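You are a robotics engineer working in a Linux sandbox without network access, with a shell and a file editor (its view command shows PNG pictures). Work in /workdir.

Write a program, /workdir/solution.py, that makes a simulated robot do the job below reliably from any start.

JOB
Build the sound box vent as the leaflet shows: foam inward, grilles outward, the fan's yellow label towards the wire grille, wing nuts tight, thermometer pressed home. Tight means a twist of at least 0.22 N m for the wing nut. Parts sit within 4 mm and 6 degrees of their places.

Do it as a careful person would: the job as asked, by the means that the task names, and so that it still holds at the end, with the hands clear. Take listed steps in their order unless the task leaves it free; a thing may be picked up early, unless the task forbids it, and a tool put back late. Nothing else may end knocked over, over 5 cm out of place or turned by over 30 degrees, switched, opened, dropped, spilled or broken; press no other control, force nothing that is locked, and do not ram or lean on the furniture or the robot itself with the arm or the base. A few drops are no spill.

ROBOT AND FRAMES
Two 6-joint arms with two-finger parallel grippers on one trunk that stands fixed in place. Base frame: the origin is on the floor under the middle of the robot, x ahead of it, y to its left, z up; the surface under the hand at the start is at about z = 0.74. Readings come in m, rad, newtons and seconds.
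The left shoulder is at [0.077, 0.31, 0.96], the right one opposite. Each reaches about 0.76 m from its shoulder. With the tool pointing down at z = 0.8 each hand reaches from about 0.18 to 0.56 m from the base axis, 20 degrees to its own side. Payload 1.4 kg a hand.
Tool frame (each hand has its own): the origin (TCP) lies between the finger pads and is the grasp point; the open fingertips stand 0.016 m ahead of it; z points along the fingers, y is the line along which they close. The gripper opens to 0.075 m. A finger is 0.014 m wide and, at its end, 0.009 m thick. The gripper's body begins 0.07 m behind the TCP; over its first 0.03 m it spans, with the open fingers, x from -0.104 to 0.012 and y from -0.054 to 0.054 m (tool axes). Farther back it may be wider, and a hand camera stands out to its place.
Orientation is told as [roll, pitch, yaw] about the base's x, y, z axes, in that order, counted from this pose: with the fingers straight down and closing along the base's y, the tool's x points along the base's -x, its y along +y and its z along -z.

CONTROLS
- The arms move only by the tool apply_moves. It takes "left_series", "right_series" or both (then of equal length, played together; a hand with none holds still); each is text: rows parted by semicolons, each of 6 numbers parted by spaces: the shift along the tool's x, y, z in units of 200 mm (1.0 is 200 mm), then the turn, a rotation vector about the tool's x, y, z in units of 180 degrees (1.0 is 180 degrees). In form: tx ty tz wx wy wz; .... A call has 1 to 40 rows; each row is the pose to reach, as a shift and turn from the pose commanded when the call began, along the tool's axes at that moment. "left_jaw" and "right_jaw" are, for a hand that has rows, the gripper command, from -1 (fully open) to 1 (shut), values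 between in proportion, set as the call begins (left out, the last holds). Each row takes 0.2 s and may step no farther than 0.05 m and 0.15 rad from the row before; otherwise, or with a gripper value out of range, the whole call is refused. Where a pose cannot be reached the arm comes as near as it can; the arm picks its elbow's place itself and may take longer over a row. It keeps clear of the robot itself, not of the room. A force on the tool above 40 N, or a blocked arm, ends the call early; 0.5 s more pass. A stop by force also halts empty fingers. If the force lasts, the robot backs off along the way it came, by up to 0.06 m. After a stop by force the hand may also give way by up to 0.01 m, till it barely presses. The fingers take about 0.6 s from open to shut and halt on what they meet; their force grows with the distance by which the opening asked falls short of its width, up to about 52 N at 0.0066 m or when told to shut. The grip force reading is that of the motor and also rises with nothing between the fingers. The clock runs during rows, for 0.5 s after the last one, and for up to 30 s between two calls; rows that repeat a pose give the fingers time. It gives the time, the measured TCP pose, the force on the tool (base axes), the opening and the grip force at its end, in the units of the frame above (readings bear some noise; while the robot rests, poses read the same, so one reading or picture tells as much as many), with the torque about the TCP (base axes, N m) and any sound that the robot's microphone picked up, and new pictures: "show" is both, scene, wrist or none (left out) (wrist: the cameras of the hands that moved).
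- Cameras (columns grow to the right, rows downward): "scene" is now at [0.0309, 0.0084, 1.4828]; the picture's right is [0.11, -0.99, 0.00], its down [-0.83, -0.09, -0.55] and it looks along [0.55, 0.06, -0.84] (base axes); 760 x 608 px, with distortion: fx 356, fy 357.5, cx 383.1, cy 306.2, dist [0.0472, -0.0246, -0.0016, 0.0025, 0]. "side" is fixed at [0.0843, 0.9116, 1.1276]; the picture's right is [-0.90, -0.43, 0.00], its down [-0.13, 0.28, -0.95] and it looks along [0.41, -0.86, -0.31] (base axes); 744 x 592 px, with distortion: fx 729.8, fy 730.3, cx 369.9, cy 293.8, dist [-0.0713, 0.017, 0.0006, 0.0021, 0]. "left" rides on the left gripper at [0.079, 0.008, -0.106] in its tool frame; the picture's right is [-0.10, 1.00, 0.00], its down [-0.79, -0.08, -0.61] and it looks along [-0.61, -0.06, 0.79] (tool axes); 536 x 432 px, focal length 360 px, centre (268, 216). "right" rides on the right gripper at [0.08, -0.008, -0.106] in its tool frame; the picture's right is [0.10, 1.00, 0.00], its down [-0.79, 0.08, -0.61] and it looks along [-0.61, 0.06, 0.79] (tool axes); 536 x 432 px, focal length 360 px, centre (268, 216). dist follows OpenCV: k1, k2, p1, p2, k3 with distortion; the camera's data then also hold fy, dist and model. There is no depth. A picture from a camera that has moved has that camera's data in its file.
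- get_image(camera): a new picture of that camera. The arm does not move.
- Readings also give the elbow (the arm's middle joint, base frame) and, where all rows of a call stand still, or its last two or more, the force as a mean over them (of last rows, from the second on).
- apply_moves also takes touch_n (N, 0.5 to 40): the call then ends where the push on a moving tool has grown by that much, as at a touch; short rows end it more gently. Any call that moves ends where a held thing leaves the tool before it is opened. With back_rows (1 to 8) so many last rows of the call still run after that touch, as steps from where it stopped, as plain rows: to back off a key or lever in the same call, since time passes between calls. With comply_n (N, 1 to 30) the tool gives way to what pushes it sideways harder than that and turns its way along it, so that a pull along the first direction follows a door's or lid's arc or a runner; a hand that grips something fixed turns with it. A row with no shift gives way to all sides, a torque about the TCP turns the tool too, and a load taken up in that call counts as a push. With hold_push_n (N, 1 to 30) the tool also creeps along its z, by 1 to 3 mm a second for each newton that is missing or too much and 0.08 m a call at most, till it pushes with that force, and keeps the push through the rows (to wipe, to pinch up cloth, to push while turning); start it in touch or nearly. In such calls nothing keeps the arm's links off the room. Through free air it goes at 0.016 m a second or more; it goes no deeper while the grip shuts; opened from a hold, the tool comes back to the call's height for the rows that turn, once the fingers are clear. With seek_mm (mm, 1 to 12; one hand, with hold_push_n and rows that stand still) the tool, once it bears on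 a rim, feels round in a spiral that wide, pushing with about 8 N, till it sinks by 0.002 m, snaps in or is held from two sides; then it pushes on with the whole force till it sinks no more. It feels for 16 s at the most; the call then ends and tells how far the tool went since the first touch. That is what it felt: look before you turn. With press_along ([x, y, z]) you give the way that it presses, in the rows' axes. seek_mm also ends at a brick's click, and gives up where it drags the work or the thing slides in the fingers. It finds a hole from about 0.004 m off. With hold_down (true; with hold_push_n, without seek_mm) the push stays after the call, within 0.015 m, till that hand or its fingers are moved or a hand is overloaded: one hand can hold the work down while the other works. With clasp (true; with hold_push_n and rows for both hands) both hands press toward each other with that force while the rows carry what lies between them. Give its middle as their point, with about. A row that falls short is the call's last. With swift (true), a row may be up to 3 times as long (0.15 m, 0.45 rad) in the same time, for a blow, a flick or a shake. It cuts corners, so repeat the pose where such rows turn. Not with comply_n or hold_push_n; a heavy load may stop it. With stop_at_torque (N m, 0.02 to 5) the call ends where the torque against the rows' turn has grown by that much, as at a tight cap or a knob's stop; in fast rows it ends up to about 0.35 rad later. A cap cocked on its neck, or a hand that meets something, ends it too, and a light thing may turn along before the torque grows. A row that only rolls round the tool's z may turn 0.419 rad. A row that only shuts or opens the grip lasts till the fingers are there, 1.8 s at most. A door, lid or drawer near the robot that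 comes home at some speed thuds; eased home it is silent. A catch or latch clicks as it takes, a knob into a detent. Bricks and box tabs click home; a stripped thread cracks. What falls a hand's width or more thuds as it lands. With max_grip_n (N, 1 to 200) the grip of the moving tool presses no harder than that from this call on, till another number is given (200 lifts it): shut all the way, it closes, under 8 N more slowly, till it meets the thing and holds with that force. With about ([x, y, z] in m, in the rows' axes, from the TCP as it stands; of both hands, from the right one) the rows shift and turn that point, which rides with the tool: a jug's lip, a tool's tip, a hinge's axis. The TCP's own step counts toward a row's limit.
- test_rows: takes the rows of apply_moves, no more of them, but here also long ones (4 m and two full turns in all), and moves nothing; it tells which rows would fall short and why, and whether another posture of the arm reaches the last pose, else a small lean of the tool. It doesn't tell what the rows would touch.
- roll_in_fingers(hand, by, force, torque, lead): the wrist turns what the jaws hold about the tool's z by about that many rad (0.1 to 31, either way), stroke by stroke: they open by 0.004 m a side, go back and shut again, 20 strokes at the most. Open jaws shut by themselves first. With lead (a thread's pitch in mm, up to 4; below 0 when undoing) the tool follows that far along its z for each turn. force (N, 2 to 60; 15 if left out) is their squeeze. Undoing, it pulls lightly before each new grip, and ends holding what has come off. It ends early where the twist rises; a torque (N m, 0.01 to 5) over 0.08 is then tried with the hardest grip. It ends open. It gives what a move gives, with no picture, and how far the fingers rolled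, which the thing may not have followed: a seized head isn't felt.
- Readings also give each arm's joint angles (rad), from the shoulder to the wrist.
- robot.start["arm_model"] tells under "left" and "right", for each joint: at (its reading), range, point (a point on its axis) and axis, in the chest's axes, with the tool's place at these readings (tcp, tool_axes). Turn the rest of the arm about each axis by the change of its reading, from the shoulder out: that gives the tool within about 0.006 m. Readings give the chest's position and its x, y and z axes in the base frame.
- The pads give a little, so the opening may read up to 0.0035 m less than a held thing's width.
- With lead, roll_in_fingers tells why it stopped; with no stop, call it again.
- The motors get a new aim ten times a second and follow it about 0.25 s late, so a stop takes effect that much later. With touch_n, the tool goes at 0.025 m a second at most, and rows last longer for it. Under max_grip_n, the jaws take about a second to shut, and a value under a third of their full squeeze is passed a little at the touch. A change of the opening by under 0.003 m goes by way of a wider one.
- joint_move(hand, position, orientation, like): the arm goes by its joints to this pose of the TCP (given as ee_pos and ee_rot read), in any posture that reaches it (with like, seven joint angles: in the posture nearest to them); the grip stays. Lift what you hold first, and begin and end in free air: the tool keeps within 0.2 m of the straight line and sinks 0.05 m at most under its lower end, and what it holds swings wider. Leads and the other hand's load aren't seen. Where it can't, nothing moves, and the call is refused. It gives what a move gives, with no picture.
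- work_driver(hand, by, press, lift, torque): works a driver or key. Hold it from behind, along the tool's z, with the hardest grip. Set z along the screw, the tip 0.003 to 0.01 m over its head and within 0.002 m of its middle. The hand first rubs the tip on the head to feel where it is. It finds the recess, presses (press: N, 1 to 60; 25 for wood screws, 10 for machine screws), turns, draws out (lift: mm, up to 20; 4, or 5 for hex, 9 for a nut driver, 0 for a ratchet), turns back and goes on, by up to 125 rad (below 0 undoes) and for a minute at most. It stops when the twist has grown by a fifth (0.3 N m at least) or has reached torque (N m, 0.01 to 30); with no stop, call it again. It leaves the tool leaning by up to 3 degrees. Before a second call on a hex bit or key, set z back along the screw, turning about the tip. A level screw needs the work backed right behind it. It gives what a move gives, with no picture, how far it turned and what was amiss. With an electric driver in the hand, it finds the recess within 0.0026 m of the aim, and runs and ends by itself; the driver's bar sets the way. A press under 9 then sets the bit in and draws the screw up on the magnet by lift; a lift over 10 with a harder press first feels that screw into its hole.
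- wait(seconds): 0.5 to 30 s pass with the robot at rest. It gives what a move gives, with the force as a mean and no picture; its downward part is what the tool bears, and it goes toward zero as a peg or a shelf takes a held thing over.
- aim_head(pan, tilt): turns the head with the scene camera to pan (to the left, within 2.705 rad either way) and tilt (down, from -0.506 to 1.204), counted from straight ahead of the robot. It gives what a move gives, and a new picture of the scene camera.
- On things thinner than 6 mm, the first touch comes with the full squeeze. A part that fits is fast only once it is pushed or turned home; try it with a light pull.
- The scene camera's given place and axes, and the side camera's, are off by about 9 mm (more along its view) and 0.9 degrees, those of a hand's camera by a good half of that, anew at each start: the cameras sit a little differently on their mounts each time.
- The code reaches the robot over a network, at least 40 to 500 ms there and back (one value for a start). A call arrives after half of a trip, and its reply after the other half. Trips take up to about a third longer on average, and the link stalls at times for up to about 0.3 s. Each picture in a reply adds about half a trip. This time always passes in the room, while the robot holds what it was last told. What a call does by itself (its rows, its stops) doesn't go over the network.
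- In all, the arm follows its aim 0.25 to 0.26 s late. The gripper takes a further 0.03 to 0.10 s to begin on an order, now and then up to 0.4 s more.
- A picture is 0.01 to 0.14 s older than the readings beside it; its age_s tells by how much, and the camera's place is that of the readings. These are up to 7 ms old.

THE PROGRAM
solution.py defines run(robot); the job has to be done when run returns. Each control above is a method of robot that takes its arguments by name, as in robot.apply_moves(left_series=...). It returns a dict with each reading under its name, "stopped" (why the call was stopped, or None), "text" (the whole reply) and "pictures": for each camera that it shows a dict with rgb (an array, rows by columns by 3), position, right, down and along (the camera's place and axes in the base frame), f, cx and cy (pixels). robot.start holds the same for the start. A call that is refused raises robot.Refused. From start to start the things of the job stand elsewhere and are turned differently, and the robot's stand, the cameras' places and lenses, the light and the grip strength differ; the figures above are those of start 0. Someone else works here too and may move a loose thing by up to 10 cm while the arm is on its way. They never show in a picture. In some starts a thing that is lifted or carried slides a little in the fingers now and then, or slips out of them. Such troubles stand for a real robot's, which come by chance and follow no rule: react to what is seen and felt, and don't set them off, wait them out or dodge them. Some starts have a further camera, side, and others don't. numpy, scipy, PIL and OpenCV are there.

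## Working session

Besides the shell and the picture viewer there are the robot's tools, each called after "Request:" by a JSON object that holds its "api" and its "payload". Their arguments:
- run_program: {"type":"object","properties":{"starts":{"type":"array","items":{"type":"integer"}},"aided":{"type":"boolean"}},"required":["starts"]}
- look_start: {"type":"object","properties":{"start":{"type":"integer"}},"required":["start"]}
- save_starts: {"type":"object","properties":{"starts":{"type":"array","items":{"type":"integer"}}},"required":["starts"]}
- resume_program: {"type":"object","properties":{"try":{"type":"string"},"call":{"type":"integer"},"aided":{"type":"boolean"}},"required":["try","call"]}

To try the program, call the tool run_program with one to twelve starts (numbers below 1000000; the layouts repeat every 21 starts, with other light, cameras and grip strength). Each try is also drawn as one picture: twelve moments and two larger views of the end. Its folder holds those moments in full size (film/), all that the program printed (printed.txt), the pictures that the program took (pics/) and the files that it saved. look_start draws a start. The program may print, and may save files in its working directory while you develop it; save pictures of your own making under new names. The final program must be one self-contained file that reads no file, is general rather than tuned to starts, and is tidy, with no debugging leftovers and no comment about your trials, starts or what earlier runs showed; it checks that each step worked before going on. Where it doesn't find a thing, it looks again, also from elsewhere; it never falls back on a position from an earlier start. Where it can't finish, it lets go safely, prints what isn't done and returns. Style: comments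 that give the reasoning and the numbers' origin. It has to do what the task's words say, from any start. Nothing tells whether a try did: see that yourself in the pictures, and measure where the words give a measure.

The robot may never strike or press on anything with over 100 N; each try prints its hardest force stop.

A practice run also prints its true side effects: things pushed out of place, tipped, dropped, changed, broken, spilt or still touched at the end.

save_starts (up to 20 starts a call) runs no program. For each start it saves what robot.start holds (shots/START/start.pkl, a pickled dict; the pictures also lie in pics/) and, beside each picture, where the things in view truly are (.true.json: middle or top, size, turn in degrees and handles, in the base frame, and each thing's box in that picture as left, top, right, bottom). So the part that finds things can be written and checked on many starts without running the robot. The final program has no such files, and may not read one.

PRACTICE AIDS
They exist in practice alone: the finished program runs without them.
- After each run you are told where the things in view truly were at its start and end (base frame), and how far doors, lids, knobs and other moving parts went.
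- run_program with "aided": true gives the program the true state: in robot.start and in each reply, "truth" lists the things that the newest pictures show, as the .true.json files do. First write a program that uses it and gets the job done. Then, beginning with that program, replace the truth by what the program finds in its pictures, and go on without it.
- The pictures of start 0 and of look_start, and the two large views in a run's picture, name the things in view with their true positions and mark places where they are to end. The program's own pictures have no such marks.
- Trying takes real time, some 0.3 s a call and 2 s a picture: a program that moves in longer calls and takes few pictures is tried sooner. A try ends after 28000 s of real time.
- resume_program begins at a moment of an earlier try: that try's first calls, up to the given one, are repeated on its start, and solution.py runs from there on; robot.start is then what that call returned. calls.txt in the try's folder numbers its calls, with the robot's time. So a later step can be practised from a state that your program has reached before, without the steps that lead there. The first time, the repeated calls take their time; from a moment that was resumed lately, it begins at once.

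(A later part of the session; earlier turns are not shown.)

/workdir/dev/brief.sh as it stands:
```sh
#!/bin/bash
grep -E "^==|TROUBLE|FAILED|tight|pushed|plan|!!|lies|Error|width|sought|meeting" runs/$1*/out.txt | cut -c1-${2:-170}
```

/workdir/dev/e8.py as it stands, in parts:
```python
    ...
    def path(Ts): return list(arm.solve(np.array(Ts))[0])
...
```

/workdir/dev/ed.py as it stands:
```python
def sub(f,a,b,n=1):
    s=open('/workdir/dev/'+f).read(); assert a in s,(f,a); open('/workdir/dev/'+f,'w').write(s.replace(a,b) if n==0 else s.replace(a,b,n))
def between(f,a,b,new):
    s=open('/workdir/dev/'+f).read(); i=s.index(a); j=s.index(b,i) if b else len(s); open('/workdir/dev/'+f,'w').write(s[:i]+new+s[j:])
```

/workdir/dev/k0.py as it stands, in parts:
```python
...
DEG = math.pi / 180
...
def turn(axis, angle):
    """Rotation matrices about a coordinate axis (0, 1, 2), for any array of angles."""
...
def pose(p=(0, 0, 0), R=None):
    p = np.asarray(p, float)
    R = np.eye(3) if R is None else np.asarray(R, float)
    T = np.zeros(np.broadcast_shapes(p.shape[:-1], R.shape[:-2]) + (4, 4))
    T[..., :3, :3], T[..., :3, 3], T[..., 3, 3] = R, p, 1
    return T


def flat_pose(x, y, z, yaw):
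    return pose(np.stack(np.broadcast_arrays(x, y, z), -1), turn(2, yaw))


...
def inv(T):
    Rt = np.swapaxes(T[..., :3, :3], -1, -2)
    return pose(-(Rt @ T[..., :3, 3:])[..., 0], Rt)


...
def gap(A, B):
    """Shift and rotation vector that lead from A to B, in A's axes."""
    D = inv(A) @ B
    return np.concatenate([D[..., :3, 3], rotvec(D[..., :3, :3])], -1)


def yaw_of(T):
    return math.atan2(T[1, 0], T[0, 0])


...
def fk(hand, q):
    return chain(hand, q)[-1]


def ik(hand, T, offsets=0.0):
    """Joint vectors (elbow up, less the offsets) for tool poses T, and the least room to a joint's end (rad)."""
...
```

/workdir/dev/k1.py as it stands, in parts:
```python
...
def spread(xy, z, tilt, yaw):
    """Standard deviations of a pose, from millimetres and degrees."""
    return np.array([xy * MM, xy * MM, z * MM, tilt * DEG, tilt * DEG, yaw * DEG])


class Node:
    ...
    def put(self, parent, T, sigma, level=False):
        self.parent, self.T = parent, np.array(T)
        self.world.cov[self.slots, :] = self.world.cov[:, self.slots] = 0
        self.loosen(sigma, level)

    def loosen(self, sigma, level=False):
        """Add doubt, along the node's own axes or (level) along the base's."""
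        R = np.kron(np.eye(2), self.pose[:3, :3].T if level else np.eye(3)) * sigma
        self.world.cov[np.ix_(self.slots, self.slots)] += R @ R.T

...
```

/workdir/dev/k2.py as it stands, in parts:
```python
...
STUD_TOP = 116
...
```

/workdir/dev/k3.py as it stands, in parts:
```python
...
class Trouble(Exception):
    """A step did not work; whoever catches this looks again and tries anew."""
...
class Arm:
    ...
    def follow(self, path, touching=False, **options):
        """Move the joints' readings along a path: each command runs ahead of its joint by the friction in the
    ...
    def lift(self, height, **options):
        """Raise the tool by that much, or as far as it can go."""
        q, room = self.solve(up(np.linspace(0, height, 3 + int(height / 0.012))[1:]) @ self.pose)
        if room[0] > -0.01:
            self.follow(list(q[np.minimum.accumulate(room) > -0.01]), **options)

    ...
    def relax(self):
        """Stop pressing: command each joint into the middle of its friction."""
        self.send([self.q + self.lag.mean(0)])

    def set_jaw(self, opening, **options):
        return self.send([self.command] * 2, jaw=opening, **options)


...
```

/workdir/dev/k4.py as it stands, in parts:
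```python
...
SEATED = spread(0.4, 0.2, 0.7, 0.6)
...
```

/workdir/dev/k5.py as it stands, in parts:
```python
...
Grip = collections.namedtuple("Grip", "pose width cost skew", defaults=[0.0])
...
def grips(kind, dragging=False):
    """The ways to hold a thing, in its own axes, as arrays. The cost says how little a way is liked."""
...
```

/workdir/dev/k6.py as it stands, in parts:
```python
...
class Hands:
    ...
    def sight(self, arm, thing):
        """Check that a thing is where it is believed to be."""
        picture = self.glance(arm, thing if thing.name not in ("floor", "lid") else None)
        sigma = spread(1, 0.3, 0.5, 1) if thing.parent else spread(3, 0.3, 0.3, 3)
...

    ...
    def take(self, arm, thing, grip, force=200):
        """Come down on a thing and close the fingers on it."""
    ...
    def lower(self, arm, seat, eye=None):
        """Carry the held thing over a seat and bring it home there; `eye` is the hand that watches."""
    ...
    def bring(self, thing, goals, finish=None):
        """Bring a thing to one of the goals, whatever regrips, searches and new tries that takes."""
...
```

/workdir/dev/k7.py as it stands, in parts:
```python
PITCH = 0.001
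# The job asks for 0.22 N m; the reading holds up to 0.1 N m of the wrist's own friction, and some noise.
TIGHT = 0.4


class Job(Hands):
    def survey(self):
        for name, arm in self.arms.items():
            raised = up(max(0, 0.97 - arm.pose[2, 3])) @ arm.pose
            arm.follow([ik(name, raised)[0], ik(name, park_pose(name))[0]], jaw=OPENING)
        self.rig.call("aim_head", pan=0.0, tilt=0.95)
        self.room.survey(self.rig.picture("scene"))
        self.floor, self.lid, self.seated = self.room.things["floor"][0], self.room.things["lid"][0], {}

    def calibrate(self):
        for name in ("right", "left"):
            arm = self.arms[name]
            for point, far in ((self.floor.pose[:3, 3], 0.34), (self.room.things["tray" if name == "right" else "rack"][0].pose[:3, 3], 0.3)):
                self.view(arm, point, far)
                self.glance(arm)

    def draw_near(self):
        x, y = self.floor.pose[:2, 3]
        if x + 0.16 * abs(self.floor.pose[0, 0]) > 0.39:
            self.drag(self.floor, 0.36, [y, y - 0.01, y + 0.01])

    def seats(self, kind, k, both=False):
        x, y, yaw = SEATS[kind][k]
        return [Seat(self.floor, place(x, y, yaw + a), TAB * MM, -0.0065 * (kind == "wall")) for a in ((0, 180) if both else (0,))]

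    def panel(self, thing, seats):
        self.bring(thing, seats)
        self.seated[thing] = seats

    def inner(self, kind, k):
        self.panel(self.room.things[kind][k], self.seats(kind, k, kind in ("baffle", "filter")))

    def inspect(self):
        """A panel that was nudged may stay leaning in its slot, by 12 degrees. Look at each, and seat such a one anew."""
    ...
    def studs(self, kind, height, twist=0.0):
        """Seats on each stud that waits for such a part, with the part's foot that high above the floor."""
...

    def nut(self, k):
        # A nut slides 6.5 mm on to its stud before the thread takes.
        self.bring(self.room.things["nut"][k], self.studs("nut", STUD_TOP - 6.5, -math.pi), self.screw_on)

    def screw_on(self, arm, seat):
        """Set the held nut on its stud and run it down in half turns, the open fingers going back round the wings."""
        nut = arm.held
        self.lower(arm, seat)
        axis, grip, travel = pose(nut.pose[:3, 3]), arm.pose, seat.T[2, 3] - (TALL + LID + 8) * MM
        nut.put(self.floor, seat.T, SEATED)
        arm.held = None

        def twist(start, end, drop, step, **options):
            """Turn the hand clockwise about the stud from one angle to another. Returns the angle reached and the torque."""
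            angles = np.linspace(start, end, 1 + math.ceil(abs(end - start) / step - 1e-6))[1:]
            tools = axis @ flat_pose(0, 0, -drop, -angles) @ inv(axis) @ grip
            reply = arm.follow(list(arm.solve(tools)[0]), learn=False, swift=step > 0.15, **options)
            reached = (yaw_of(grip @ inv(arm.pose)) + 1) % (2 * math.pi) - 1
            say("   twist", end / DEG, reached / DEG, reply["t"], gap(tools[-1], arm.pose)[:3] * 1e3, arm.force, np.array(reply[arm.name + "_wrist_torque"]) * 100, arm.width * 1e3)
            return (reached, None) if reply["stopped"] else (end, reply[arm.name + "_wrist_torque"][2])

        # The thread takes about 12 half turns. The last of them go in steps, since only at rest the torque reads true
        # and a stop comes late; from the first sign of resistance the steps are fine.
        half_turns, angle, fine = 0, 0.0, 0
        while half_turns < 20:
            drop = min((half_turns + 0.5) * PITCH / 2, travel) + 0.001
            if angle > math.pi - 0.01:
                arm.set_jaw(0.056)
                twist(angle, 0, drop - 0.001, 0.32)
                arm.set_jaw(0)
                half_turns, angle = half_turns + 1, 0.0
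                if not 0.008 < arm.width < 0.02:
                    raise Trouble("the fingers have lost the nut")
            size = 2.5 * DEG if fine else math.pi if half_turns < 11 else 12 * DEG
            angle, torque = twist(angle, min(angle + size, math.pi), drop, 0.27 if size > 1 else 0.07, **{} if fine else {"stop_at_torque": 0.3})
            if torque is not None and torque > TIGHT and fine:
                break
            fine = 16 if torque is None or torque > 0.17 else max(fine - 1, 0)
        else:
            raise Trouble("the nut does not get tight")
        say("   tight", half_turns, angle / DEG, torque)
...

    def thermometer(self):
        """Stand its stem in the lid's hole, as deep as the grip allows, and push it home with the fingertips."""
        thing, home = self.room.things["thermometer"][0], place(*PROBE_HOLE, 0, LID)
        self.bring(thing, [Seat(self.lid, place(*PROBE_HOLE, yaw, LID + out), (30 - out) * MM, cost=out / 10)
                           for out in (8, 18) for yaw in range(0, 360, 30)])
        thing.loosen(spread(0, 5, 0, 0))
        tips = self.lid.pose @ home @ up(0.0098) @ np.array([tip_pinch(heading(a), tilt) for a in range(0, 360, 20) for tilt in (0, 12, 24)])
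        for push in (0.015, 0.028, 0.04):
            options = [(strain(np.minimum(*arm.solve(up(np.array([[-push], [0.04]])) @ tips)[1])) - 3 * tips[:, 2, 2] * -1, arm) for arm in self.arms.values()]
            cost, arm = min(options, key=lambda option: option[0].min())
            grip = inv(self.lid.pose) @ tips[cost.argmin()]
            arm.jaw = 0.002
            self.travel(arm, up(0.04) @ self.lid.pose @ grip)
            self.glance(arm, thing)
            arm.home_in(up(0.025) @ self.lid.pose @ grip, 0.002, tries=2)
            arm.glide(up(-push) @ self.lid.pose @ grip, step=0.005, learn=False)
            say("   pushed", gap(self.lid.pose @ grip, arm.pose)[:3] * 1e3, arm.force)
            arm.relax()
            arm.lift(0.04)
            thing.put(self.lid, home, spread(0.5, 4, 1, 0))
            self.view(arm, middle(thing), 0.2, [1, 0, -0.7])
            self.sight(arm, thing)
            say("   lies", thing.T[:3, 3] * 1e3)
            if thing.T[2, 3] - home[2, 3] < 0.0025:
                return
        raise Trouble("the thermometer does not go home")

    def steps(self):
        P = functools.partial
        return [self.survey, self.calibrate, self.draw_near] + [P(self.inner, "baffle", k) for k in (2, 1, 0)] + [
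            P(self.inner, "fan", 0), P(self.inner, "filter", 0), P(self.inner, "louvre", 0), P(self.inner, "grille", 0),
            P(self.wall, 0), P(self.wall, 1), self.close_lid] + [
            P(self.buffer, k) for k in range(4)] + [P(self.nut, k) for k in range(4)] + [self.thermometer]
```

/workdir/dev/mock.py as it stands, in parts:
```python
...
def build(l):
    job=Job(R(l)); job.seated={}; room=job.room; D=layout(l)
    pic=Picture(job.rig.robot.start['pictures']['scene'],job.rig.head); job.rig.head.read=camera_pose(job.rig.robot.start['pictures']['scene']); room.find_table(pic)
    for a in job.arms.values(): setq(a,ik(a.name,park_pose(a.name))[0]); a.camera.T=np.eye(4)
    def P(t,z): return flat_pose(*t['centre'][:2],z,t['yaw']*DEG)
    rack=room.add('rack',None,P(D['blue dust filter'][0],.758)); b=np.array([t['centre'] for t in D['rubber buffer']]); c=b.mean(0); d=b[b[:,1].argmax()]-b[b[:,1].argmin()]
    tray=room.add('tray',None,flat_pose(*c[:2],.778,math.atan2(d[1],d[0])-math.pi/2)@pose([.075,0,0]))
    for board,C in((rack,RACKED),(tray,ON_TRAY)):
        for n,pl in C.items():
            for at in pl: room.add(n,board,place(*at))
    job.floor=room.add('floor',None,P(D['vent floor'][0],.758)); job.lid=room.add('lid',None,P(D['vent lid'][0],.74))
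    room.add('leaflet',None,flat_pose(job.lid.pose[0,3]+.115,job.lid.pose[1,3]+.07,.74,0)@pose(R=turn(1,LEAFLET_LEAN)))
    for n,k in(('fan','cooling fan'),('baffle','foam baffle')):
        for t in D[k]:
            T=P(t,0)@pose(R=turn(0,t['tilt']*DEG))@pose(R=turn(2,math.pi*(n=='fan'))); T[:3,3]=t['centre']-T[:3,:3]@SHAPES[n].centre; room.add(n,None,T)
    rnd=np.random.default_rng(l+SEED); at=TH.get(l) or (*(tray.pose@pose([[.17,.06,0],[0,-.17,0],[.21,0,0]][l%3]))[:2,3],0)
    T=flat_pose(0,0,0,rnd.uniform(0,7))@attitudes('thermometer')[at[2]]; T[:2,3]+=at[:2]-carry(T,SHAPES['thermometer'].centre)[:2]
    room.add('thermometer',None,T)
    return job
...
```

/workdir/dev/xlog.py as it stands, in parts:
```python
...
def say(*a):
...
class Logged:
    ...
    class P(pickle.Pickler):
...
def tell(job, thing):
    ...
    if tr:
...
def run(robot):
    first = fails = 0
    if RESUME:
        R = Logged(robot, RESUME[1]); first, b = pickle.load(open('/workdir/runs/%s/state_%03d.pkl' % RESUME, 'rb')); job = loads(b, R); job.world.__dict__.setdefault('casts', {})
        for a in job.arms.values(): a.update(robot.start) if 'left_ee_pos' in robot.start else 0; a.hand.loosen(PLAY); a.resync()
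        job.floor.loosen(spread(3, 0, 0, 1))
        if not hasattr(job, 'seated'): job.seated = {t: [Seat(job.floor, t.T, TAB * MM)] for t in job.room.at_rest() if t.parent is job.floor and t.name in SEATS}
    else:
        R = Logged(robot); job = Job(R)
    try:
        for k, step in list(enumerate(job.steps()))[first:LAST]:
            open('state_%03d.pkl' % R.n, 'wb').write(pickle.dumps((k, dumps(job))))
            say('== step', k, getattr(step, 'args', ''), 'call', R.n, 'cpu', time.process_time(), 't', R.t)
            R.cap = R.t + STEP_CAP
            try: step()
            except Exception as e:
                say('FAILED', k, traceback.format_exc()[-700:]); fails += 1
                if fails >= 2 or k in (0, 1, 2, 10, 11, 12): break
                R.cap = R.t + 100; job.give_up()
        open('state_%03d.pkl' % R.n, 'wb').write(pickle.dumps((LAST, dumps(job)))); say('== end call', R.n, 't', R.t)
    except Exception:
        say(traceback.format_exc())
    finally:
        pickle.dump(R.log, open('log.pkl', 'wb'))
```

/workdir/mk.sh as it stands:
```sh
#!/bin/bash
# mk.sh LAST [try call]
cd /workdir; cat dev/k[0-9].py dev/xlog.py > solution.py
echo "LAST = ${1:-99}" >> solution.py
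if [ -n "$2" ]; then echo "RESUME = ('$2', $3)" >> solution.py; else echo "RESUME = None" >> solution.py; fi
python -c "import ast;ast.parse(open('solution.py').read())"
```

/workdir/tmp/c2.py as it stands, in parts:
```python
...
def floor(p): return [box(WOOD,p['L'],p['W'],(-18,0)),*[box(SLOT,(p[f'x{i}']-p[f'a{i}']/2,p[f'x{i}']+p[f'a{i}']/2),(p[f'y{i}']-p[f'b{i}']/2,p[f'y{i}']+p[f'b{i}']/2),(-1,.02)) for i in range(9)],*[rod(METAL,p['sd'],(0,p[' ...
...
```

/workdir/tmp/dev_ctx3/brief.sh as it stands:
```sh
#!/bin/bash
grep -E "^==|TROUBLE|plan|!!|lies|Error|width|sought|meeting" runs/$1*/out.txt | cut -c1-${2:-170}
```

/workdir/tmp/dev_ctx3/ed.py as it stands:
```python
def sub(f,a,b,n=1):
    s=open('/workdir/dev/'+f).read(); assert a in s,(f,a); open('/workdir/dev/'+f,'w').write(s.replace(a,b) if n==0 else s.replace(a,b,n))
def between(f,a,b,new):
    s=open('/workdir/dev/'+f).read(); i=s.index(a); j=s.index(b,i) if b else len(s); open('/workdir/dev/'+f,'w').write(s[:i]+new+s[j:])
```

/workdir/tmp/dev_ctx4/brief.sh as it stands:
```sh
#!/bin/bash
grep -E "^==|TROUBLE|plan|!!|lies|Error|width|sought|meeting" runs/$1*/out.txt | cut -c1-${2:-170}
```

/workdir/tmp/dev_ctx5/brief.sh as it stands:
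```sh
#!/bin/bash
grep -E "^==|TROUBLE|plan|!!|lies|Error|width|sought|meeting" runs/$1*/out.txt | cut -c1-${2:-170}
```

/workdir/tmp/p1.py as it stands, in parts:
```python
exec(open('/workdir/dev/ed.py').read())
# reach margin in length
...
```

```bash
cd /workdir; sed -n '/== step 17/,/== step 18/p' runs/023_start119/out.txt | grep -v "@" | awk '/twist/{printf "%s/%s:%s ", $2,$3,$(NF-1); next}{print}' | cut -c1-2500; python - <<'EOF'
import pickle
L=pickle.load(open('/workdir/runs/023_start108/log.pkl','rb'))
for n,name,k,o in L:
    if 555<n<725 and o.get('truth') and name=='get_image':
        print(n,[(t['name'][:10],t['centre'],t['yaw'],t['tilt']) for t in o['truth'] if 'nut' in t['name'] or 'lid' in t['name'] or 'buffer' in t['name']])
for n,name,k,o in L:
    if n in (600,700): print(o['text'][:1500]); print({a:b for a,b in k.items() if 'series' not in a})
EOF
```

```text
== step 17 (0) call 722 cpu 242.13 t 1603.90
  plan nut ((right [2.0 0.0 17.1] [0.0 0.0 -1.0] 47)) 3.98 2 0
   glance right 0.49 0.60 [-0.2 -1.4 0.3] [-0.1 -0.7 -0.1]
   confirm nut 1 0.60 1224.10 0.87 [-0.1 -0.2 0.0] [-0.0 -0.0 -0.1]
   width 0.0134 0.014 grip off [1.3 -0.1 -0.7] [0.1 0.5 0.0]
   glance right 0.53 0.67 [-1.5 0.7 -3.6] [0.4 0.3 0.2]
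   confirm nut 1 0.74 1682.58 0.95 [1.5 -0.0 1.1] [-0.0 -0.9 -0.1]
   aim [-0.2 0.6 -1.1] [0.1 -0.0 -0.2]
   down 0.81 [0.1 -1.0 0.8] [-0.2 -0.1 0.0] [0.7 0.7 3.4]
   down 0.61 [0.1 -1.1 0.6] [-0.2 -0.1 0.0] [-1.0 1.0 7.7]
180.00/176.76:4.0] 0/3.33:-3.0] 180.00/176.86:5.0] 0/3.45:1.0] 180.00/176.81:6.0] 0/3.45:2.0] 180.00/176.86:6.0] 0/3.62:0.0] 180.00/176.98:4.0] 0/3.62:1.0] 180.00/176.69:1.0] 0/3.62:0.0] 180.00/176.86:6.0] 0/3.56:-1.0] 180.00/176.87:4.0] 0/3.56:3.0] 180.00/176.81:5.0] 0/3.56:-2.0] 180.00/176.70:5.0] 0/3.51:-2.0] 180.00/176.92:5.0] 0/3.56:-1.0] 12.00/11.36:6.0] 24.00/22.93:8.0] 36.00/35.08:5.0] 48.00/46.71:7.0] 60.00/58.97:4.0] 72.00/70.94:11.0] 84.00/83.15:7.0] 96.00/95.01:8.0] 108.00/107.56:7.0] 120.00/119.14:5.0] 132.00/130.95:10.0] 144.00/143.16:8.0] 156.00/155.19:8.0] 168.00/166.88:3.0] 180.00/178.85:9.0] 0/3.56:-1.0] 12.00/10.84:10.0] 24.00/22.65:9.0] 36.00/34.62:8.0] 48.00/46.36:8.0] 60.00/58.34:14.0] 72.00/70.37:19.0] 74.50/73.23:12.0] 77.00/75.53:16.0] 79.50/78.05:17.0] 82.00/80.45:21.0] 84.50/82.92:16.0] 87.00/85.56:17.0] 89.50/88.13:15.0] 92.00/90.48:14.0] 94.50/93.35:15.0] 97.00/95.64:19.0] 99.50/98.16:17.0] 102.00/100.74:14.0] 104.50/103.15:19.0] 107.00/105.67:12.0] 109.50/108.13:16.0] 112.00/110.71:15.0] 114.50/113.06:18.0] 117.00/115.35:17.0] 119.50/117.88:21.0] 122.00/120.17:18.0] 124.50/122.57:20.0] 127.00/125.27:22.0] 129.50/127.22:27.0] 132.00/130.26:21.0] 134.50/132.54:25.0] 137.00/135.18:24.0] 139.50/137.47:25.0] 142.00/140.06:31.0] 144.50/142.28:28.0] 147.00/145.15:24.0] 149.50/147.68:24.0] 152.00/149.96:28.0] 154.50/153.07:23.0] 157.00/155.06:20.0] 159.50/157.87:19.0] 162.00/160.23:30.0] 164.50/161.87:36.0] 167.00/164.87:36.0] 169.50/166.52:36.0] 172.00/169.68:43.0]    tight 12 172.00 0.43
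   loosened after 0.45 0.45
   glance right 0.57 0.45 [1.0 -3.7 -1.9] [0.3 0.1 -0.2]
   confirm nut 1 0.35 1213.00 0.81 [-0.7 0.2 -0.2] [0.1 -0.0 -3.4]
   confirm nut 4 0.68 1332.54 0.95 [-1.0 0.0 0.1] [0.5 0.5 25.5]
   lies [137.1 -73.4 104.1]
   truth nut [279.0 -227.0 869.0] -37.00 0 belief off [-3.9 0.5 1.1]
== step 18 (1) call 847 cpu 249.18 t 1809.80
564 [('vent lid', [0.357, 0.095, 0.859], -93.0, 0), ('rubber buf', [0.278, -0.04, 0.856], 178.0, 0), ('rubber buf', [0.425, -0.047, 0.856], 178.0, 0), ('rubber buf', [0.437, 0.229, 0.857], 180.0, 0), ('rubber buf', [0.291, 0.236, 0.857], 178.0, 0), ('wing nut', [0.278, -0.04, 0.887], 147.0, 1)]
721 [('vent lid', [0.357, 0.095, 0.867], -93.0, 8), ('rubber buf', [0.28, -0.04, 0.855], 177.0, 8), ('rubber buf', [0.425, -0.047, 0.876], 178.0, 8), ('rubber buf', [0.437, 0.229, 0.876], 180.0, 8), ('rubber buf', [0.292, 0.236, 0.855], 178.0, 8), ('wing nut', [0.28, -0.04, 0.869], -69.0, 0)]
723 [('vent lid', [0.357, 0.095, 0.867], -93.0, 8), ('rubber buf', [0.28, -0.04, 0.855], 177.0, 8), ('rubber buf', [0.425, -0.047, 0.876], 178.0, 8), ('rubber buf', [0.437, 0.229, 0.876], 180.0, 8), ('rubber buf', [0.292, 0.236, 0.855], 178.0, 8), ('wing nut', [0.28, -0.04, 0.869], -69.0, 0)]
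t: 1191.6
left_ee_pos: [0.2511, 0.4806, 1.0221]
left_ee_rot: [-0.001, -0.098, 0.506]
left_wrist_force: [0.7, -0.3, 0.7]
left_mean force: [-0.17, -0.33, -0.1]
left_wrist_torque: [0.01, -0.03, -0.03]
left_grip_width: 0.0448
left_grasp_force: 0.0
left_joint angles: [-0.733, 0.052, 0.0, 1.592, 1.401, 1.548, -0.225]
left_elbow: [0.0872, 0.3252, 1.2236]
right_ee_pos: [0.2822, -0.046, 0.8837]
right_ee_rot: [0.014, -0.014, 2.538]
right_wrist_force: [1.4, 1.5, -0.5]
right_mean force: [1.7, 1.64, 0.19]
right_wrist_torque: [-0.1, 0.03, -0.09]
right_grip_width: 0.0128
right_grasp_force: 56.0
right_joint angles: [0.976, 0.316, 0.0, 1.845, 0.997, 1.557, -1.56]
right_elbow: [0.1178, -0.219, 1.2069]
right joints allow a turn about the tool's z of: [3.84, -0.349]
chest position: [0.0, 0.0, 0.9599]
chest axes: [[1.0, 0.0, 0.0], [0.0, 1.0, 0.0], [0.0, 0.0, 1.0]]
head pan, tilt: [-0.002, 0.949]
{'right_jaw': 1.0}
t: 1321.2
left_ee_pos: [0.251, 0.4807, 1.0221]
left_ee_rot: [0.001, -0.096, 0.508]
left_wrist_force: [-0.2, -0.1, -1.0]
left_wrist_torque: [-0.04, -0.04, 0.02]
left_grip_width: 0.0448
left_grasp_force: 0.1
left_joint angles: [-0.733, 0.054, 0.0, 1.59, 1.405, 1.55, -0.223]
left_elbow: [0.0893, 0.3219, 1.2233]
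right_ee_pos: [0.2823, -0.0462, 0.8809]
right_ee_rot: [0.021, -0.002, 2.175]
right_wrist_force: [-0.9, -3.5, -0.1]
right_wrist_torque: [-0.01, 0.12, 0.17]
right_grip_width: 0.0126
right_grasp_force: 56.3
right_joint angles: [0.97, 0.379, 0.0, 1.773, 1.009, 1.562, -1.204]
right_elbow: [0.1278, -0.2045, 1.2051]
right joints allow a turn about the tool's z of: [3.316, -0.873]
chest position: [0.0, 0.0, 0.9599]
chest axes: [[1.0, 0.0, 0.0], [0.0, 1.0, 0.0], [0.0, 0.0, 1.0]]
head pan, tilt: [-0.002, 0.949]
{'swift': False}
```

```bash
cd /workdir; cp -r dev tmp/dev_ctx6; cat > tmp/p8.py <<'EOF'
exec(open('/workdir/dev/ed.py').read())
sub('k7.py','''TIGHT = 0.4

''','''TIGHT = 0.4
# A nut slides 6.5 mm on to its stud before the thread takes, and meets its buffer a little over 12 half turns later.
NUT_START, FREE_HALF_TURNS = STUD_TOP - 6.5, 11


class Winder:
    """A hand that has a nut on its stud by the hub, and turns it clockwise in half turns."""

    def __init__(self, arm):
        self.arm, self.angle, self.half_turns = arm, 0.0, 0
        # The way is reckoned in the readings' own frame, so that their errors drop out.
        self.axis = inv(arm.pose) @ pose(arm.held.pose[:3, 3])
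        self.start = fk(arm.name, arm.q) @ self.axis

    def turn_to(self, angle, step, push=0.001, **options):
        """Turn the hand in rows of that step, aiming a little deeper than the thread leads. Returns the torque at rest, or None if stopped."""
        arm, angles = self.arm, np.linspace(self.angle, angle, 1 + max(1, math.ceil(abs(angle - self.angle) / step - 1e-6)))[1:]
        tools = self.start @ flat_pose(0, 0, -(self.half_turns + 0.5) * PITCH / 2 - push, -angles) @ inv(self.axis)
        reply = arm.follow(list(ik(arm.name, tools)[0]), learn=False, swift=step > 0.15, **options)
        reached = (1 - yaw_of(inv(self.start) @ fk(arm.name, arm.q) @ self.axis)) % (2 * math.pi) - 1
        say("   twist", self.half_turns, angle / DEG, reached / DEG, reply["t"], gap(tools[-1], fk(arm.name, arm.q))[:3] * 1e3, arm.force, np.array(reply[arm.name + "_wrist_torque"]) * 100, arm.width * 1e3)
        self.angle = reached if reply["stopped"] else angle
        return None if reply["stopped"] else reply[arm.name + "_wrist_torque"][2]

    def advance(self, by, step, **options):
        """Turn the nut on; after each half turn the open fingers go back round the wings first."""
        if self.angle > math.pi - 0.01:
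            self.arm.set_jaw(0.056)
            self.turn_to(0, 0.32, 0)
            self.arm.set_jaw(0)
            self.half_turns += 1
            if not 0.008 < self.arm.width < 0.02:
                raise Trouble("the fingers have lost the nut")
        return self.turn_to(min(self.angle + by, math.pi), step, **options)

''')
between('k7.py','    def nut(self, k):','    def thermometer(self):','''    def nut(self, k):
        """The studs stand outside the walls, so one tight nut alone would lever the lid up: all four go on loosely first."""
        self.bring(self.room.things["nut"][k], self.studs("nut", NUT_START, -math.pi), self.run_down)

    def run_down(self, arm, seat):
        self.lower(arm, seat)
        nut, winder = arm.held, Winder(arm)
        self.wound[nut] = arm, Grip(inv(seat.pose) @ arm.pose, 0.014, 0)
        self.wound[nut][1].pose[:3, 3] = (inv(nut.pose) @ arm.pose)[:3, 3]
        nut.put(self.floor, seat.T, SEATED)
        arm.held = None
        for _ in range(FREE_HALF_TURNS):
            if winder.advance(math.pi, 0.27, stop_at_torque=0.3) is None:
                break
        self.leave(nut, winder)

    def leave(self, nut, winder):
        """Let go of a nut and see that it is on its stud."""
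        arm, turned = winder.arm, winder.half_turns * math.pi + winder.angle
        T = nut.T @ flat_pose(0, 0, -turned / (2 * math.pi) * PITCH, -winder.angle % math.pi)
        nut.put(self.floor, T, spread(0.5, 1.5, 1, 10))
        self.floor.loosen(spread(2, 0, 0, 1), True)
        arm.relax()
        arm.set_jaw(0.056)
        arm.lift(0.035)
        self.sight(arm, nut)
        say("   lies", nut.T[:3, 3] * 1e3, yaw_of(inv(T) @ nut.T) / DEG, "lid", self.lid.T[:3, 3] * 1e3)
        tell(self, nut)  # DEV
        tell(self, self.lid)  # DEV
        nut.put(self.floor, pose(T[:3, 3], turn(2, yaw_of(nut.T))), SEATED)

    def tighten(self, k):
        nut = self.room.things["nut"][k]
        arm, grip = self.wound[nut]
        T = nut.T
        self.take(arm, nut, grip)
        winder = Winder(arm)
        nut.put(self.floor, T, SEATED)
        arm.held = None
        # A stop comes 0.3 s late and the wrist gives 0.18 N m a degree, so the hand turns slowly; since the
        # torque reads true only at rest, it goes on in small steps from the first sign of resistance.
        fine = 0
        while winder.half_turns < 14:
            torque = winder.advance(2 * DEG, 0.07) if fine else winder.advance(45 * DEG, 0.03, stop_at_torque=0.2)
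            if fine and torque is not None and torque > TIGHT:
                break
            fine = 8 if torque is None or torque > 0.2 else max(fine - 1, 0)
        else:
            raise Trouble("the nut does not get tight")
        say("   tight", winder.half_turns, winder.angle / DEG, torque)
        self.leave(nut, winder)

''')
sub('k7.py','''        self.floor, self.lid, self.seated = self.room.things["floor"][0], self.room.things["lid"][0], {}''','''        self.floor, self.lid, self.seated, self.wound = self.room.things["floor"][0], self.room.things["lid"][0], {}, {}''')
sub('k7.py','''[P(self.nut, k) for k in range(4)] + [self.thermometer]''','''[P(self.nut, k) for k in range(4)] + [
            P(self.tighten, k) for k in (3, 2, 1, 0, 3, 2)] + [self.thermometer]''')
sub('xlog.py','''        if not hasattr(job, 'seated')''','''        job.__dict__.setdefault('wound', {})
        if not hasattr(job, 'seated')''')
EOF
python tmp/p8.py; sed -n 76,82p dev/k0.py; sed -n 36,50p dev/k0.py; sed -n 115,140p dev/k0.py
```

```text
def yaw_of(T):
    return math.atan2(T[1, 0], T[0, 0])


def wrap(a, period=2 * math.pi):
    return (a + period / 2) % period - period / 2



def pose(p=(0, 0, 0), R=None):
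    p = np.asarray(p, float)
    R = np.eye(3) if R is None else np.asarray(R, float)
    T = np.zeros(np.broadcast_shapes(p.shape[:-1], R.shape[:-2]) + (4, 4))
    T[..., :3, :3], T[..., :3, 3], T[..., 3, 3] = R, p, 1
    return T


def flat_pose(x, y, z, yaw):
    return pose(np.stack(np.broadcast_arrays(x, y, z), -1), turn(2, yaw))


def up(height):


def fk(hand, q):
    return chain(hand, q)[-1]


def ik(hand, T, offsets=0.0):
    """Joint vectors (elbow up, less the offsets) for tool poses T, and the least room to a joint's end (rad)."""
    R = T[..., :3, :3]
    w = T[..., :3, 3] - R @ TCP_OFFSET - arm_root(hand)
    az = np.arctan2(w[..., 1], w[..., 0])
    M = turn(2, -az) @ R @ DOWN
    tilt = np.arctan2(M[..., 0, 2], M[..., 2, 2])
    roll = -np.arcsin(np.clip(M[..., 1, 2], -1, 1))
    spin = np.arctan2(M[..., 1, 0], M[..., 1, 1])
    r = np.hypot(w[..., 0], w[..., 1]) - 0.02 + WRIST * np.sin(tilt)
    h = w[..., 2] + WRIST * np.cos(tilt)
    c = (r * r + h * h - UPPER ** 2 - FORE ** 2) / (2 * UPPER * FORE)
    fold = np.arccos(np.clip(c, -1, 1))
    q2 = np.arctan2(r, h) - np.arctan2(FORE * np.sin(fold), UPPER + FORE * np.cos(fold))
    q3 = fold + FORE_BEND
    q = np.stack([az, q2, q3, tilt - q2 - q3 + math.pi, roll, spin], -1) - offsets
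    room = np.minimum(q - Q_LOW, Q_HIGH - q)
    # Near full stretch the elbow's angle says little, so the length to spare counts, at a lever of 0.25 m.
    room[..., 2] = np.minimum((UPPER + FORE - 0.001 - np.hypot(r, h)) / 0.25, Q_HIGH[2] - q3)
    return q, room.min(-1)
```

```bash
cd /workdir; cat > tmp/p9.py <<'EOF'
exec(open('/workdir/dev/ed.py').read())
between('k7.py','class Winder:','    def turn_to(','''class Winder:
    """A hand that turns one nut clockwise by its hub, in half turns, since the wings repeat so and the wrist has little more."""

    def __init__(self, arm, nut):
        ways = grips("nut").pose
        self.arm, self.nut, self.angle = arm, nut, 0.0
        self.grip = Grip(ways[np.abs(ways - inv(nut.pose) @ arm.pose).sum((1, 2)).argmin()], 0.014, 0)

    def begin(self, floor, T):
        """Start from where the hand has the nut, which is at T. The way is reckoned in the readings' frame, so that their errors drop out."""
        arm = self.arm
        self.axis, self.half_turns, self.first = inv(arm.pose) @ pose(self.nut.pose[:3, 3]), 0, self.angle
        self.start = fk(arm.name, arm.q) @ self.axis @ flat_pose(0, 0, 0, self.angle)
        self.nut.put(floor, T, SEATED)
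        arm.held = None

''')
sub('k7.py','''-(self.half_turns + 0.5) * PITCH / 2 - push''','''-(self.half_turns + 0.5) * PITCH / 2 - push''')
between('k7.py','    def run_down(self, arm, seat):','        for _ in range(FREE_HALF','''    def run_down(self, arm, seat):
        self.lower(arm, seat)
        winder = Winder(arm, arm.held)
        winder.begin(self.floor, seat.T)
''')
between('k7.py','        self.leave(nut, winder)\n\n    def leave','        # A stop comes 0.3 s late','''        self.leave(winder)
        self.winders.append(winder)

    def leave(self, winder):
        """Let go of a nut and see that it is on its stud."""
        arm, nut, turned = winder.arm, winder.nut, winder.half_turns * math.pi + winder.angle - winder.first
        winder.angle *= winder.angle < math.pi - 0.01
        T = nut.T @ flat_pose(0, 0, -turned / (2 * math.pi) * PITCH, winder.first - winder.angle)
        nut.put(self.floor, T, spread(0.5, 1.5, 1, 10))
        self.floor.loosen(spread(2, 0, 0, 1), True)
        arm.relax()
        arm.set_jaw(0.056)
        arm.lift(0.035)
        self.sight(arm, nut)
        say("   lies", nut.T[:3, 3] * 1e3, yaw_of(inv(T) @ nut.T) / DEG, "lid", self.lid.T[:3, 3] * 1e3)
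        tell(self, nut)  # DEV
        tell(self, self.lid)  # DEV
        nut.put(self.floor, pose(T[:3, 3], turn(2, yaw_of(nut.T))), SEATED)

    def tighten(self, k):
        winder = self.winders[k]
        T = winder.nut.T
        self.take(winder.arm, winder.nut, winder.grip)
        winder.begin(self.floor, T)
''')
sub('k7.py','''        self.leave(nut, winder)''','''        self.leave(winder)''')
sub('k7.py','''self.seated, self.wound = self.room.things["floor"][0], self.room.things["lid"][0], {}, {}''','''self.seated, self.winders = self.room.things["floor"][0], self.room.things["lid"][0], {}, []''')
sub('xlog.py',"setdefault('wound', {})","setdefault('winders', [])")
sub('xlog.py',"if fails >= 2 or","if fails >= 3 or")
EOF
python tmp/p9.py; sed -n 1,60p dev/k7.py | tail -45; ONLY="(13,29)" timeout 100 python dev/mock.py 0 3 2>&1 | tail -5
```

```text
        self.grip = Grip(ways[np.abs(ways - inv(nut.pose) @ arm.pose).sum((1, 2)).argmin()], 0.014, 0)

    def begin(self, floor, T):
        """Start from where the hand has the nut, which is at T. The way is reckoned in the readings' frame, so that their errors drop out."""
        arm = self.arm
        self.axis, self.half_turns, self.first = inv(arm.pose) @ pose(self.nut.pose[:3, 3]), 0, self.angle
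        self.start = fk(arm.name, arm.q) @ self.axis @ flat_pose(0, 0, 0, self.angle)
        self.nut.put(floor, T, SEATED)
        arm.held = None

    def turn_to(self, angle, step, push=0.001, **options):
        """Turn the hand in rows of that step, aiming a little deeper than the thread leads. Returns the torque at rest, or None if stopped."""
        arm, angles = self.arm, np.linspace(self.angle, angle, 1 + max(1, math.ceil(abs(angle - self.angle) / step - 1e-6)))[1:]
        tools = self.start @ flat_pose(0, 0, -(self.half_turns + 0.5) * PITCH / 2 - push, -angles) @ inv(self.axis)
        reply = arm.follow(list(ik(arm.name, tools)[0]), learn=False, swift=step > 0.15, **options)
        reached = (1 - yaw_of(inv(self.start) @ fk(arm.name, arm.q) @ self.axis)) % (2 * math.pi) - 1
        say("   twist", self.half_turns, angle / DEG, reached / DEG, reply["t"], gap(tools[-1], fk(arm.name, arm.q))[:3] * 1e3, arm.force, np.array(reply[arm.name + "_wrist_torque"]) * 100, arm.width * 1e3)
        self.angle = reached if reply["stopped"] else angle
        return None if reply["stopped"] else reply[arm.name + "_wrist_torque"][2]

    def advance(self, by, step, **options):
        """Turn the nut on; after each half turn the open fingers go back round the wings first."""
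        if self.angle > math.pi - 0.01:
            self.arm.set_jaw(0.056)
            self.turn_to(0, 0.32, 0)
            self.arm.set_jaw(0)
            self.half_turns += 1
            if not 0.008 < self.arm.width < 0.02:
                raise Trouble("the fingers have lost the nut")
        return self.turn_to(min(self.angle + by, math.pi), step, **options)


class Job(Hands):
    def survey(self):
        for name, arm in self.arms.items():
            raised = up(max(0, 0.97 - arm.pose[2, 3])) @ arm.pose
            arm.follow([ik(name, raised)[0], ik(name, park_pose(name))[0]], jaw=OPENING)
        self.rig.call("aim_head", pan=0.0, tilt=0.95)
        self.room.survey(self.rig.picture("scene"))
        self.floor, self.lid, self.seated, self.winders = self.room.things["floor"][0], self.room.things["lid"][0], {}, []

    def calibrate(self):
        for name in ("right", "left"):
            arm = self.arms[name]
            for point, far in ((self.floor.pose[:3, 3], 0.34), (self.room.things["tray" if name == "right" else "rack"][0].pose[:3, 3], 0.3)):
    ~~~~~~~~~~~~~~~~~~~~^^^^^^^^^^^
  File "/workdir/dev/k7.py", line 144, in run_down
    self.winders.append(winder)
    ^^^^^^^^^^^^
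AttributeError: 'Job' object has no attribute 'winders'
```

```bash
cd /workdir; sed -i 's/job.seated={};/job.seated={}; job.winders=[];/' dev/mock.py; ONLY="(13,29)" timeout 100 python dev/mock.py 0 3 2>&1 | tail -5; ./mk.sh 99 023_start108 543
```

```text
3 bufR bufR bufR bufL bufR bufL nutR nutR nutR nutL nutR nutL nutL nutL nutR nutR nutL nutL theR [] calls 410 rows 4457 cpu 15
```

Request:
{"api": "resume_program", "payload": {"try": "023_start108", "call": 543, "aided": true}}

```text
start 108: the program ran to its end; ended at 2117 s after 605 calls; force stops 0; side effects: sv nut2 is still touched; picture: runs/024_start108/film.png
truly, at the start (base frame, m): vent floor middle [0.385, 0.1, 0.807], turned -90.0 degrees; side wall middle [0.479, 0.474, 0.797], turned 0.0 degrees; side wall middle [0.479, 0.419, 0.797], turned 0.0 degrees; foam baffle middle [0.374, 0.359, 0.797], turned 0.0 degrees; foam baffle middle [0.479, 0.359, 0.797], turned 0.0 degrees; foam baffle middle [0.371, 0.603, 0.788], turned 18.0 degrees; louvre panel middle [0.361, 0.301, 0.797], turned 0.0 degrees; wire grille panel middle [0.597, 0.3, 0.797], turned 0.0 degrees; blue dust filter middle [0.479, 0.302, 0.797], turned 0.0 degrees; cooling fan middle [0.439, -0.204, 0.818], turned -77.0 degrees; vent lid middle [0.59, 0.1, 0.755], turned -90.0 degrees; rubber buffer middle [0.321, -0.121, 0.782], turned -90.0 degrees; rubber buffer middle [0.321, -0.176, 0.782], turned -90.0 degrees; rubber buffer middle [0.32, -0.231, 0.782], turned -90.0 degrees; rubber buffer middle [0.32, -0.286, 0.782], turned -90.0 degrees; wing nut middle [0.381, -0.121, 0.787], turned 0.0 degrees
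truly, at the end (base frame, m): vent floor middle [0.363, 0.095, 0.807], turned -91.0 degrees; side wall middle [0.419, 0.094, 0.806], turned 89.0 degrees; side wall middle [0.309, 0.096, 0.795], turned -92.0 degrees; foam baffle middle [0.349, 0.097, 0.795], turned -1.0 degrees; foam baffle middle [0.376, 0.047, 0.795], turned -1.0 degrees; foam baffle middle [0.378, 0.146, 0.795], turned -1.0 degrees; louvre panel middle [0.366, 0.236, 0.795], turned 179.0 degrees; wire grille panel middle [0.39, -0.038, 0.8], turned 4.0 degrees; blue dust filter middle [0.365, 0.195, 0.795], turned -1.0 degrees; cooling fan middle [0.353, -0.045, 0.77], turned -2.0 degrees; vent lid middle [0.361, 0.093, 0.864], turned -91.0 degrees; rubber buffer middle [0.321, -0.121, 0.782], turned -90.0 degrees; rubber buffer middle [0.429, -0.044, 0.874], turned -171.0 degrees; rubber buffer middle [0.439, 0.229, 0.874], turned -170.0 degrees; rubber buffer middle [0.323, 0.265, 0.759], turned 164.0 degrees; wing nut middle [0.381, -0.4, 0.749], turned 59.0 degrees
```

```bash
cd /workdir; dev/brief.sh 024_start108 170 | head -60; head -5 runs/024_start108/calls.txt | cut -c1-200
```

```text
== step 17 (0) call 545 cpu 1.62 t 1086.00
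  plan nut ((right [2.0 0.0 17.1] [0.0 0.0 -1.0] 49)) 4.01 2 0
  TROUBLE the nut is not where it was 548
  plan nut ((right [0.1 0.0 18.1] [-0.1 0.0 -1.0] 40)) 4.58 2 0
   width 0.0133 0.014 grip off [-1.9 1.8 -2.9] [-0.2 -0.4 -0.4]
  TROUBLE the place does not show 562
  plan nut ((right [0.0 -0.0 20.3] [-0.1 -0.0 -1.0] 40)) 2.36 2 0
  TROUBLE the place does not show 567
  plan nut ((right [0.2 -0.1 20.3] [-0.2 0.0 -1.0] 40)) 2.37 2 0
  TROUBLE the place does not show 572
  plan nut ((right [0.2 -0.1 20.4] [-0.2 0.0 -1.0] 40)) 2.36 2 0
  TROUBLE the place does not show 577
  plan nut ((right [0.6 -0.1 20.6] [-0.2 -0.0 -1.0] 40)) 2.36 2 0
  TROUBLE the place does not show 582
  plan nut ((right [0.5 -0.1 20.9] [-0.2 -0.0 -1.0] 40)) 2.35 2 0
  TROUBLE the place does not show 587
FAILED 17 Traceback (most recent call last):
  plan nut ((right [0.7 -0.1 21.0] [-0.2 -0.0 -1.0] 31)) 4.14 2 0
   lies [-5.5 0.2 0.1] [0.0 0.0 -0.7]
== step 18 (1) call 598 cpu 74.98 t 1290.30
  plan nut ((right [2.0 0.0 17.1] [0.0 0.0 -1.0] 49)) 3.96 2 0
   width 0.0133 0.014 grip off [0.1 -0.1 -0.9] [-0.1 0.0 -0.0]
  TROUBLE the nut does not go home 673
  plan nut ((right [1.9 0.1 18.9] [0.0 0.0 -1.0] 49)) 2.38 2 0
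  TROUBLE the nut does not go home 736
  plan nut ((right [1.3 0.1 19.2] [0.0 0.0 -1.0] 49)) 2.37 2 0
  TROUBLE the nut does not go home 795
  plan nut ((right [0.8 0.1 19.5] [0.1 0.0 -1.0] 48)) 2.36 2 0
  TROUBLE the place does not show 798
  plan nut ((right [0.9 0.1 19.5] [0.1 0.0 -1.0] 49)) 2.37 2 0
  TROUBLE the nut does not go home 853
  plan nut ((right [0.5 0.1 19.6] [0.1 -0.0 -1.0] 48)) 2.36 2 0
  TROUBLE the place does not show 856
  plan nut ((right [0.4 0.1 19.7] [0.1 -0.0 -1.0] 48)) 2.36 2 0
  TROUBLE the place does not show 861
FAILED 18 Traceback (most recent call last):
  plan nut ((right [0.4 0.1 19.7] [0.1 0.0 -1.0] 334)) 4.27 4 0
   lies [15.2 5.0 0.1] [-0.1 0.1 0.5]
== step 19 (2) call 873 cpu 142.11 t 1695.60
  plan nut ((right [2.0 0.0 17.1] [0.0 0.0 -1.0] 48)) 4.00 2 0
   width 0.0133 0.014 grip off [0.9 0.8 -0.4] [-0.3 0.0 -0.2]
  TROUBLE the place does not show 883
  plan nut ((right [1.7 -0.2 17.8] [0.0 0.0 -1.0] 48)) 2.42 2 0
  TROUBLE the place does not show 888
  plan nut ((right [2.0 -0.2 17.5] [0.0 0.0 -1.0] 49)) 2.43 2 0
  TROUBLE the nut does not go home 947
  plan nut ((right [1.7 -0.2 17.8] [0.0 0.0 -1.0] 49)) 2.43 2 0
  TROUBLE the nut does not go home 1000
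  plan nut ((right [1.7 -0.2 17.7] [0.0 0.0 -1.0] 49)) 2.43 2 0
  TROUBLE the nut does not go home 1049
  plan nut ((right [1.5 -0.2 18.0] [0.0 0.0 -1.0] 49)) 2.42 2 0
  TROUBLE the nut does not go home 1102
  plan nut ((right [1.5 -0.1 18.0] [0.0 -0.0 -1.0] 49)) 2.41 2 0
FAILED 19 ~~~~~~~~^^^^^^^^^^^
    if s.t > s.cap: raise RuntimeError('step takes too long')
RuntimeError: step takes too long
== end call 1148 t 2117.00
1 2.3 s apply_moves
2 6.2 s apply_moves
3 7.4 s aim_head
4 7.6 s get_image
5 45.4 s apply_moves
```

View /workdir/runs/024_start108/film.png

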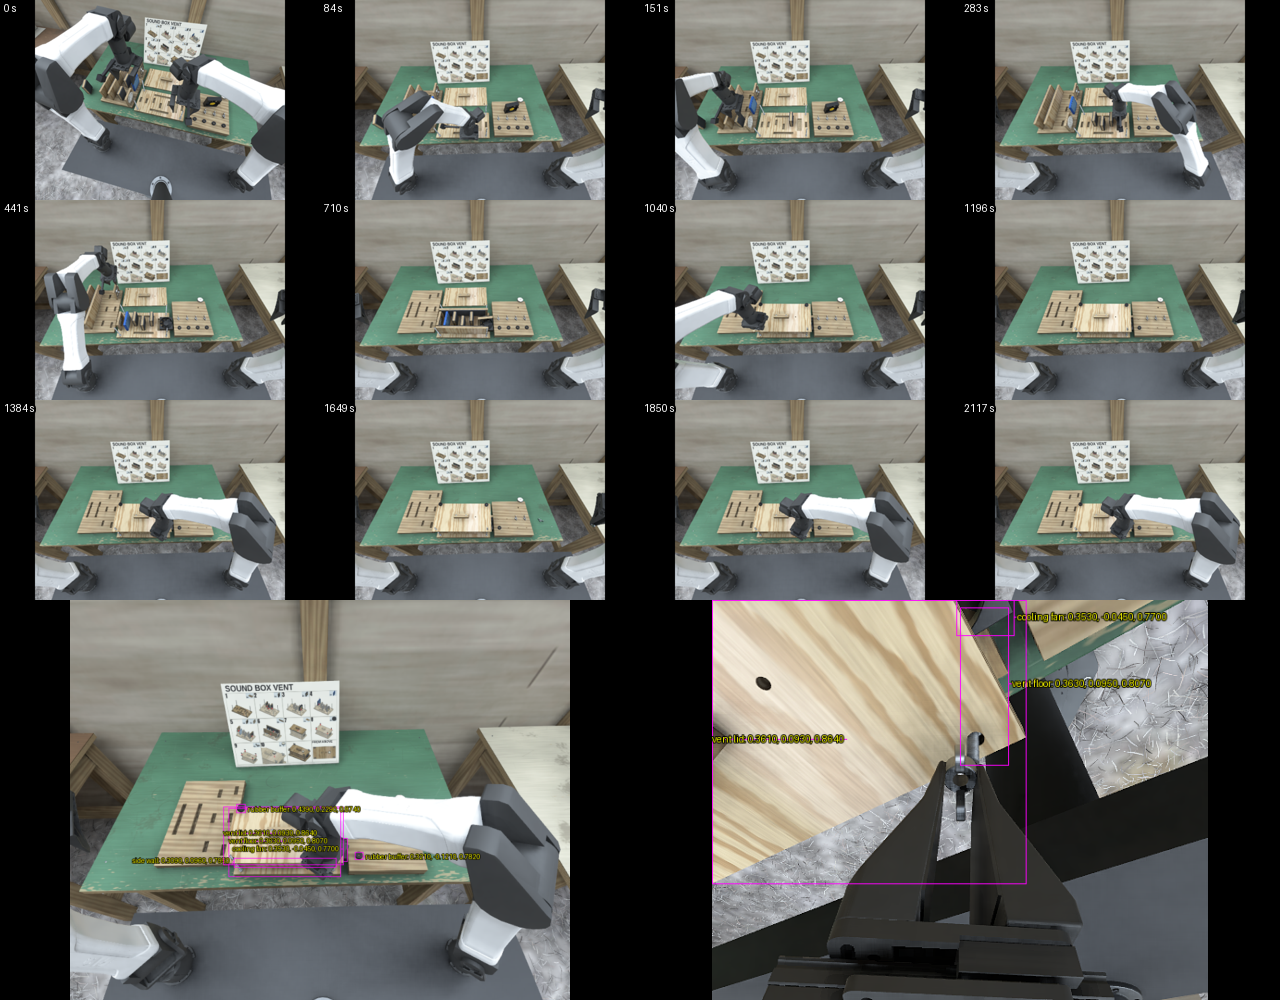

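```bash
cd /workdir; python - <<'EOF'
import os,glob,pickle,time
d='runs/024_start108'
L={n:o.get('t') for n,name,k,o in pickle.load(open(d+'/log.pkl','rb'))}
fs=sorted(glob.glob(d+'/snap_*'),key=lambda f:int(f.split('_')[-1][:-4]))
for f in fs[::12]+fs[-1:]+glob.glob(d+'/state*')+[d+'/solution.py',d+'/film.png']:
    n=f.split('_')[-1][:-4]
    print(f[18:],time.strftime('%H:%M:%S',time.gmtime(os.path.getmtime(f))),L.get(int(n)) if n.isdigit() else '')
EOF
ls runs/024_start108 | grep -v snap; ls runs/024_start108/pics | wc -l; ps aux --sort=-%cpu | head -5; python - <<'EOF'
a=open('/workdir/runs/023_start108/calls.txt').read().split('\n');b=open('/workdir/runs/024_start108/calls.txt').read().split('\n')
for i in list(range(0,30,3))+list(range(30,545,40)): print(a[i][:40],'|',b[i][:40])
EOF
```

```text
snap_548.pkl 17:03:53 None
snap_609.pkl 17:10:15 None
snap_798.pkl 17:23:59 None
snap_893.pkl 17:32:56 None
snap_1052.pkl 17:41:17 None
snap_1146.pkl 17:47:26 None
state_873.pkl 17:30:16 1695.6
state_598.pkl 17:09:44 1290.3
state_545.pkl 17:03:35 1086.0
state_1148.pkl 17:47:37 2117.0
solution.py 16:40:14 
film.png 00:00:00 
calls.txt
film
film.png
log.pkl
out.txt
pics
printed.txt
solution.py
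state_1148.pkl
state_545.pkl
state_598.pkl
state_873.pkl
138
USER       PID %CPU %MEM    VSZ   RSS TTY      STAT START   TIME COMMAND
root         1  0.4  0.3  66848 12272 ?        S<Ll 16:31   0:23 /process_api --firecracker-init --addr 0.0.0.0:2024 --max-ws-buffer-size 32768 --block-local-connections --log-vsock-port 5002 --control-vsock-port 5001 --listen-vsock-port 2024 --tcp-readiness-only --auth-required
root      1679  0.1  0.0      0     0 ?        I    17:50   0:00 [kdamond.0]
root      1627  0.0  0.0      0     0 ?        I    17:17   0:00 [kworker/0:2-virtio_vsock]
1 2.3 s apply_moves | 1 2.3 s apply_moves
4 7.7 s get_image | 4 7.6 s get_image
7 51.0 s apply_moves | 7 50.5 s apply_moves
10 63.2 s apply_moves | 10 62.6 s apply_moves
13 67.7 s get_image | 13 67.1 s get_image
16 75.8 s apply_moves | 16 75.1 s apply_moves
19 79.2 s apply_moves | 19 78.4 s apply_moves
22 83.2 s apply_moves | 22 82.3 s apply_moves
25 86.5 s apply_moves | 25 85.7 s apply_moves
28 100.4 s apply_moves | 28 99.4 s apply_moves
31 110.8 s apply_moves | 31 109.8 s apply_moves
71 188.5 s apply_moves | 71 186.4 s apply_moves
111 271.4 s apply_moves | 111 268.4 s apply_moves
151 346.0 s apply_moves | 151 342.9 s apply_moves
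191 415.1 s apply_moves | 191 411.9 s apply_moves
231 497.9 s apply_moves | 231 494.6 s apply_moves
271 600.4 s apply_moves | 271 596.8 s apply_moves
311 670.7 s apply_moves | 311 666.2 s apply_moves
351 781.3 s apply_moves | 351 776.5 s apply_moves
391 853.0 s apply_moves | 391 847.4 s apply_moves
431 913.0 s apply_moves | 431 907.9 s apply_moves
471 975.5 s apply_moves | 471 970.8 s apply_moves
511 1052.7 s apply_moves | 511 1047.8 s apply_moves
```

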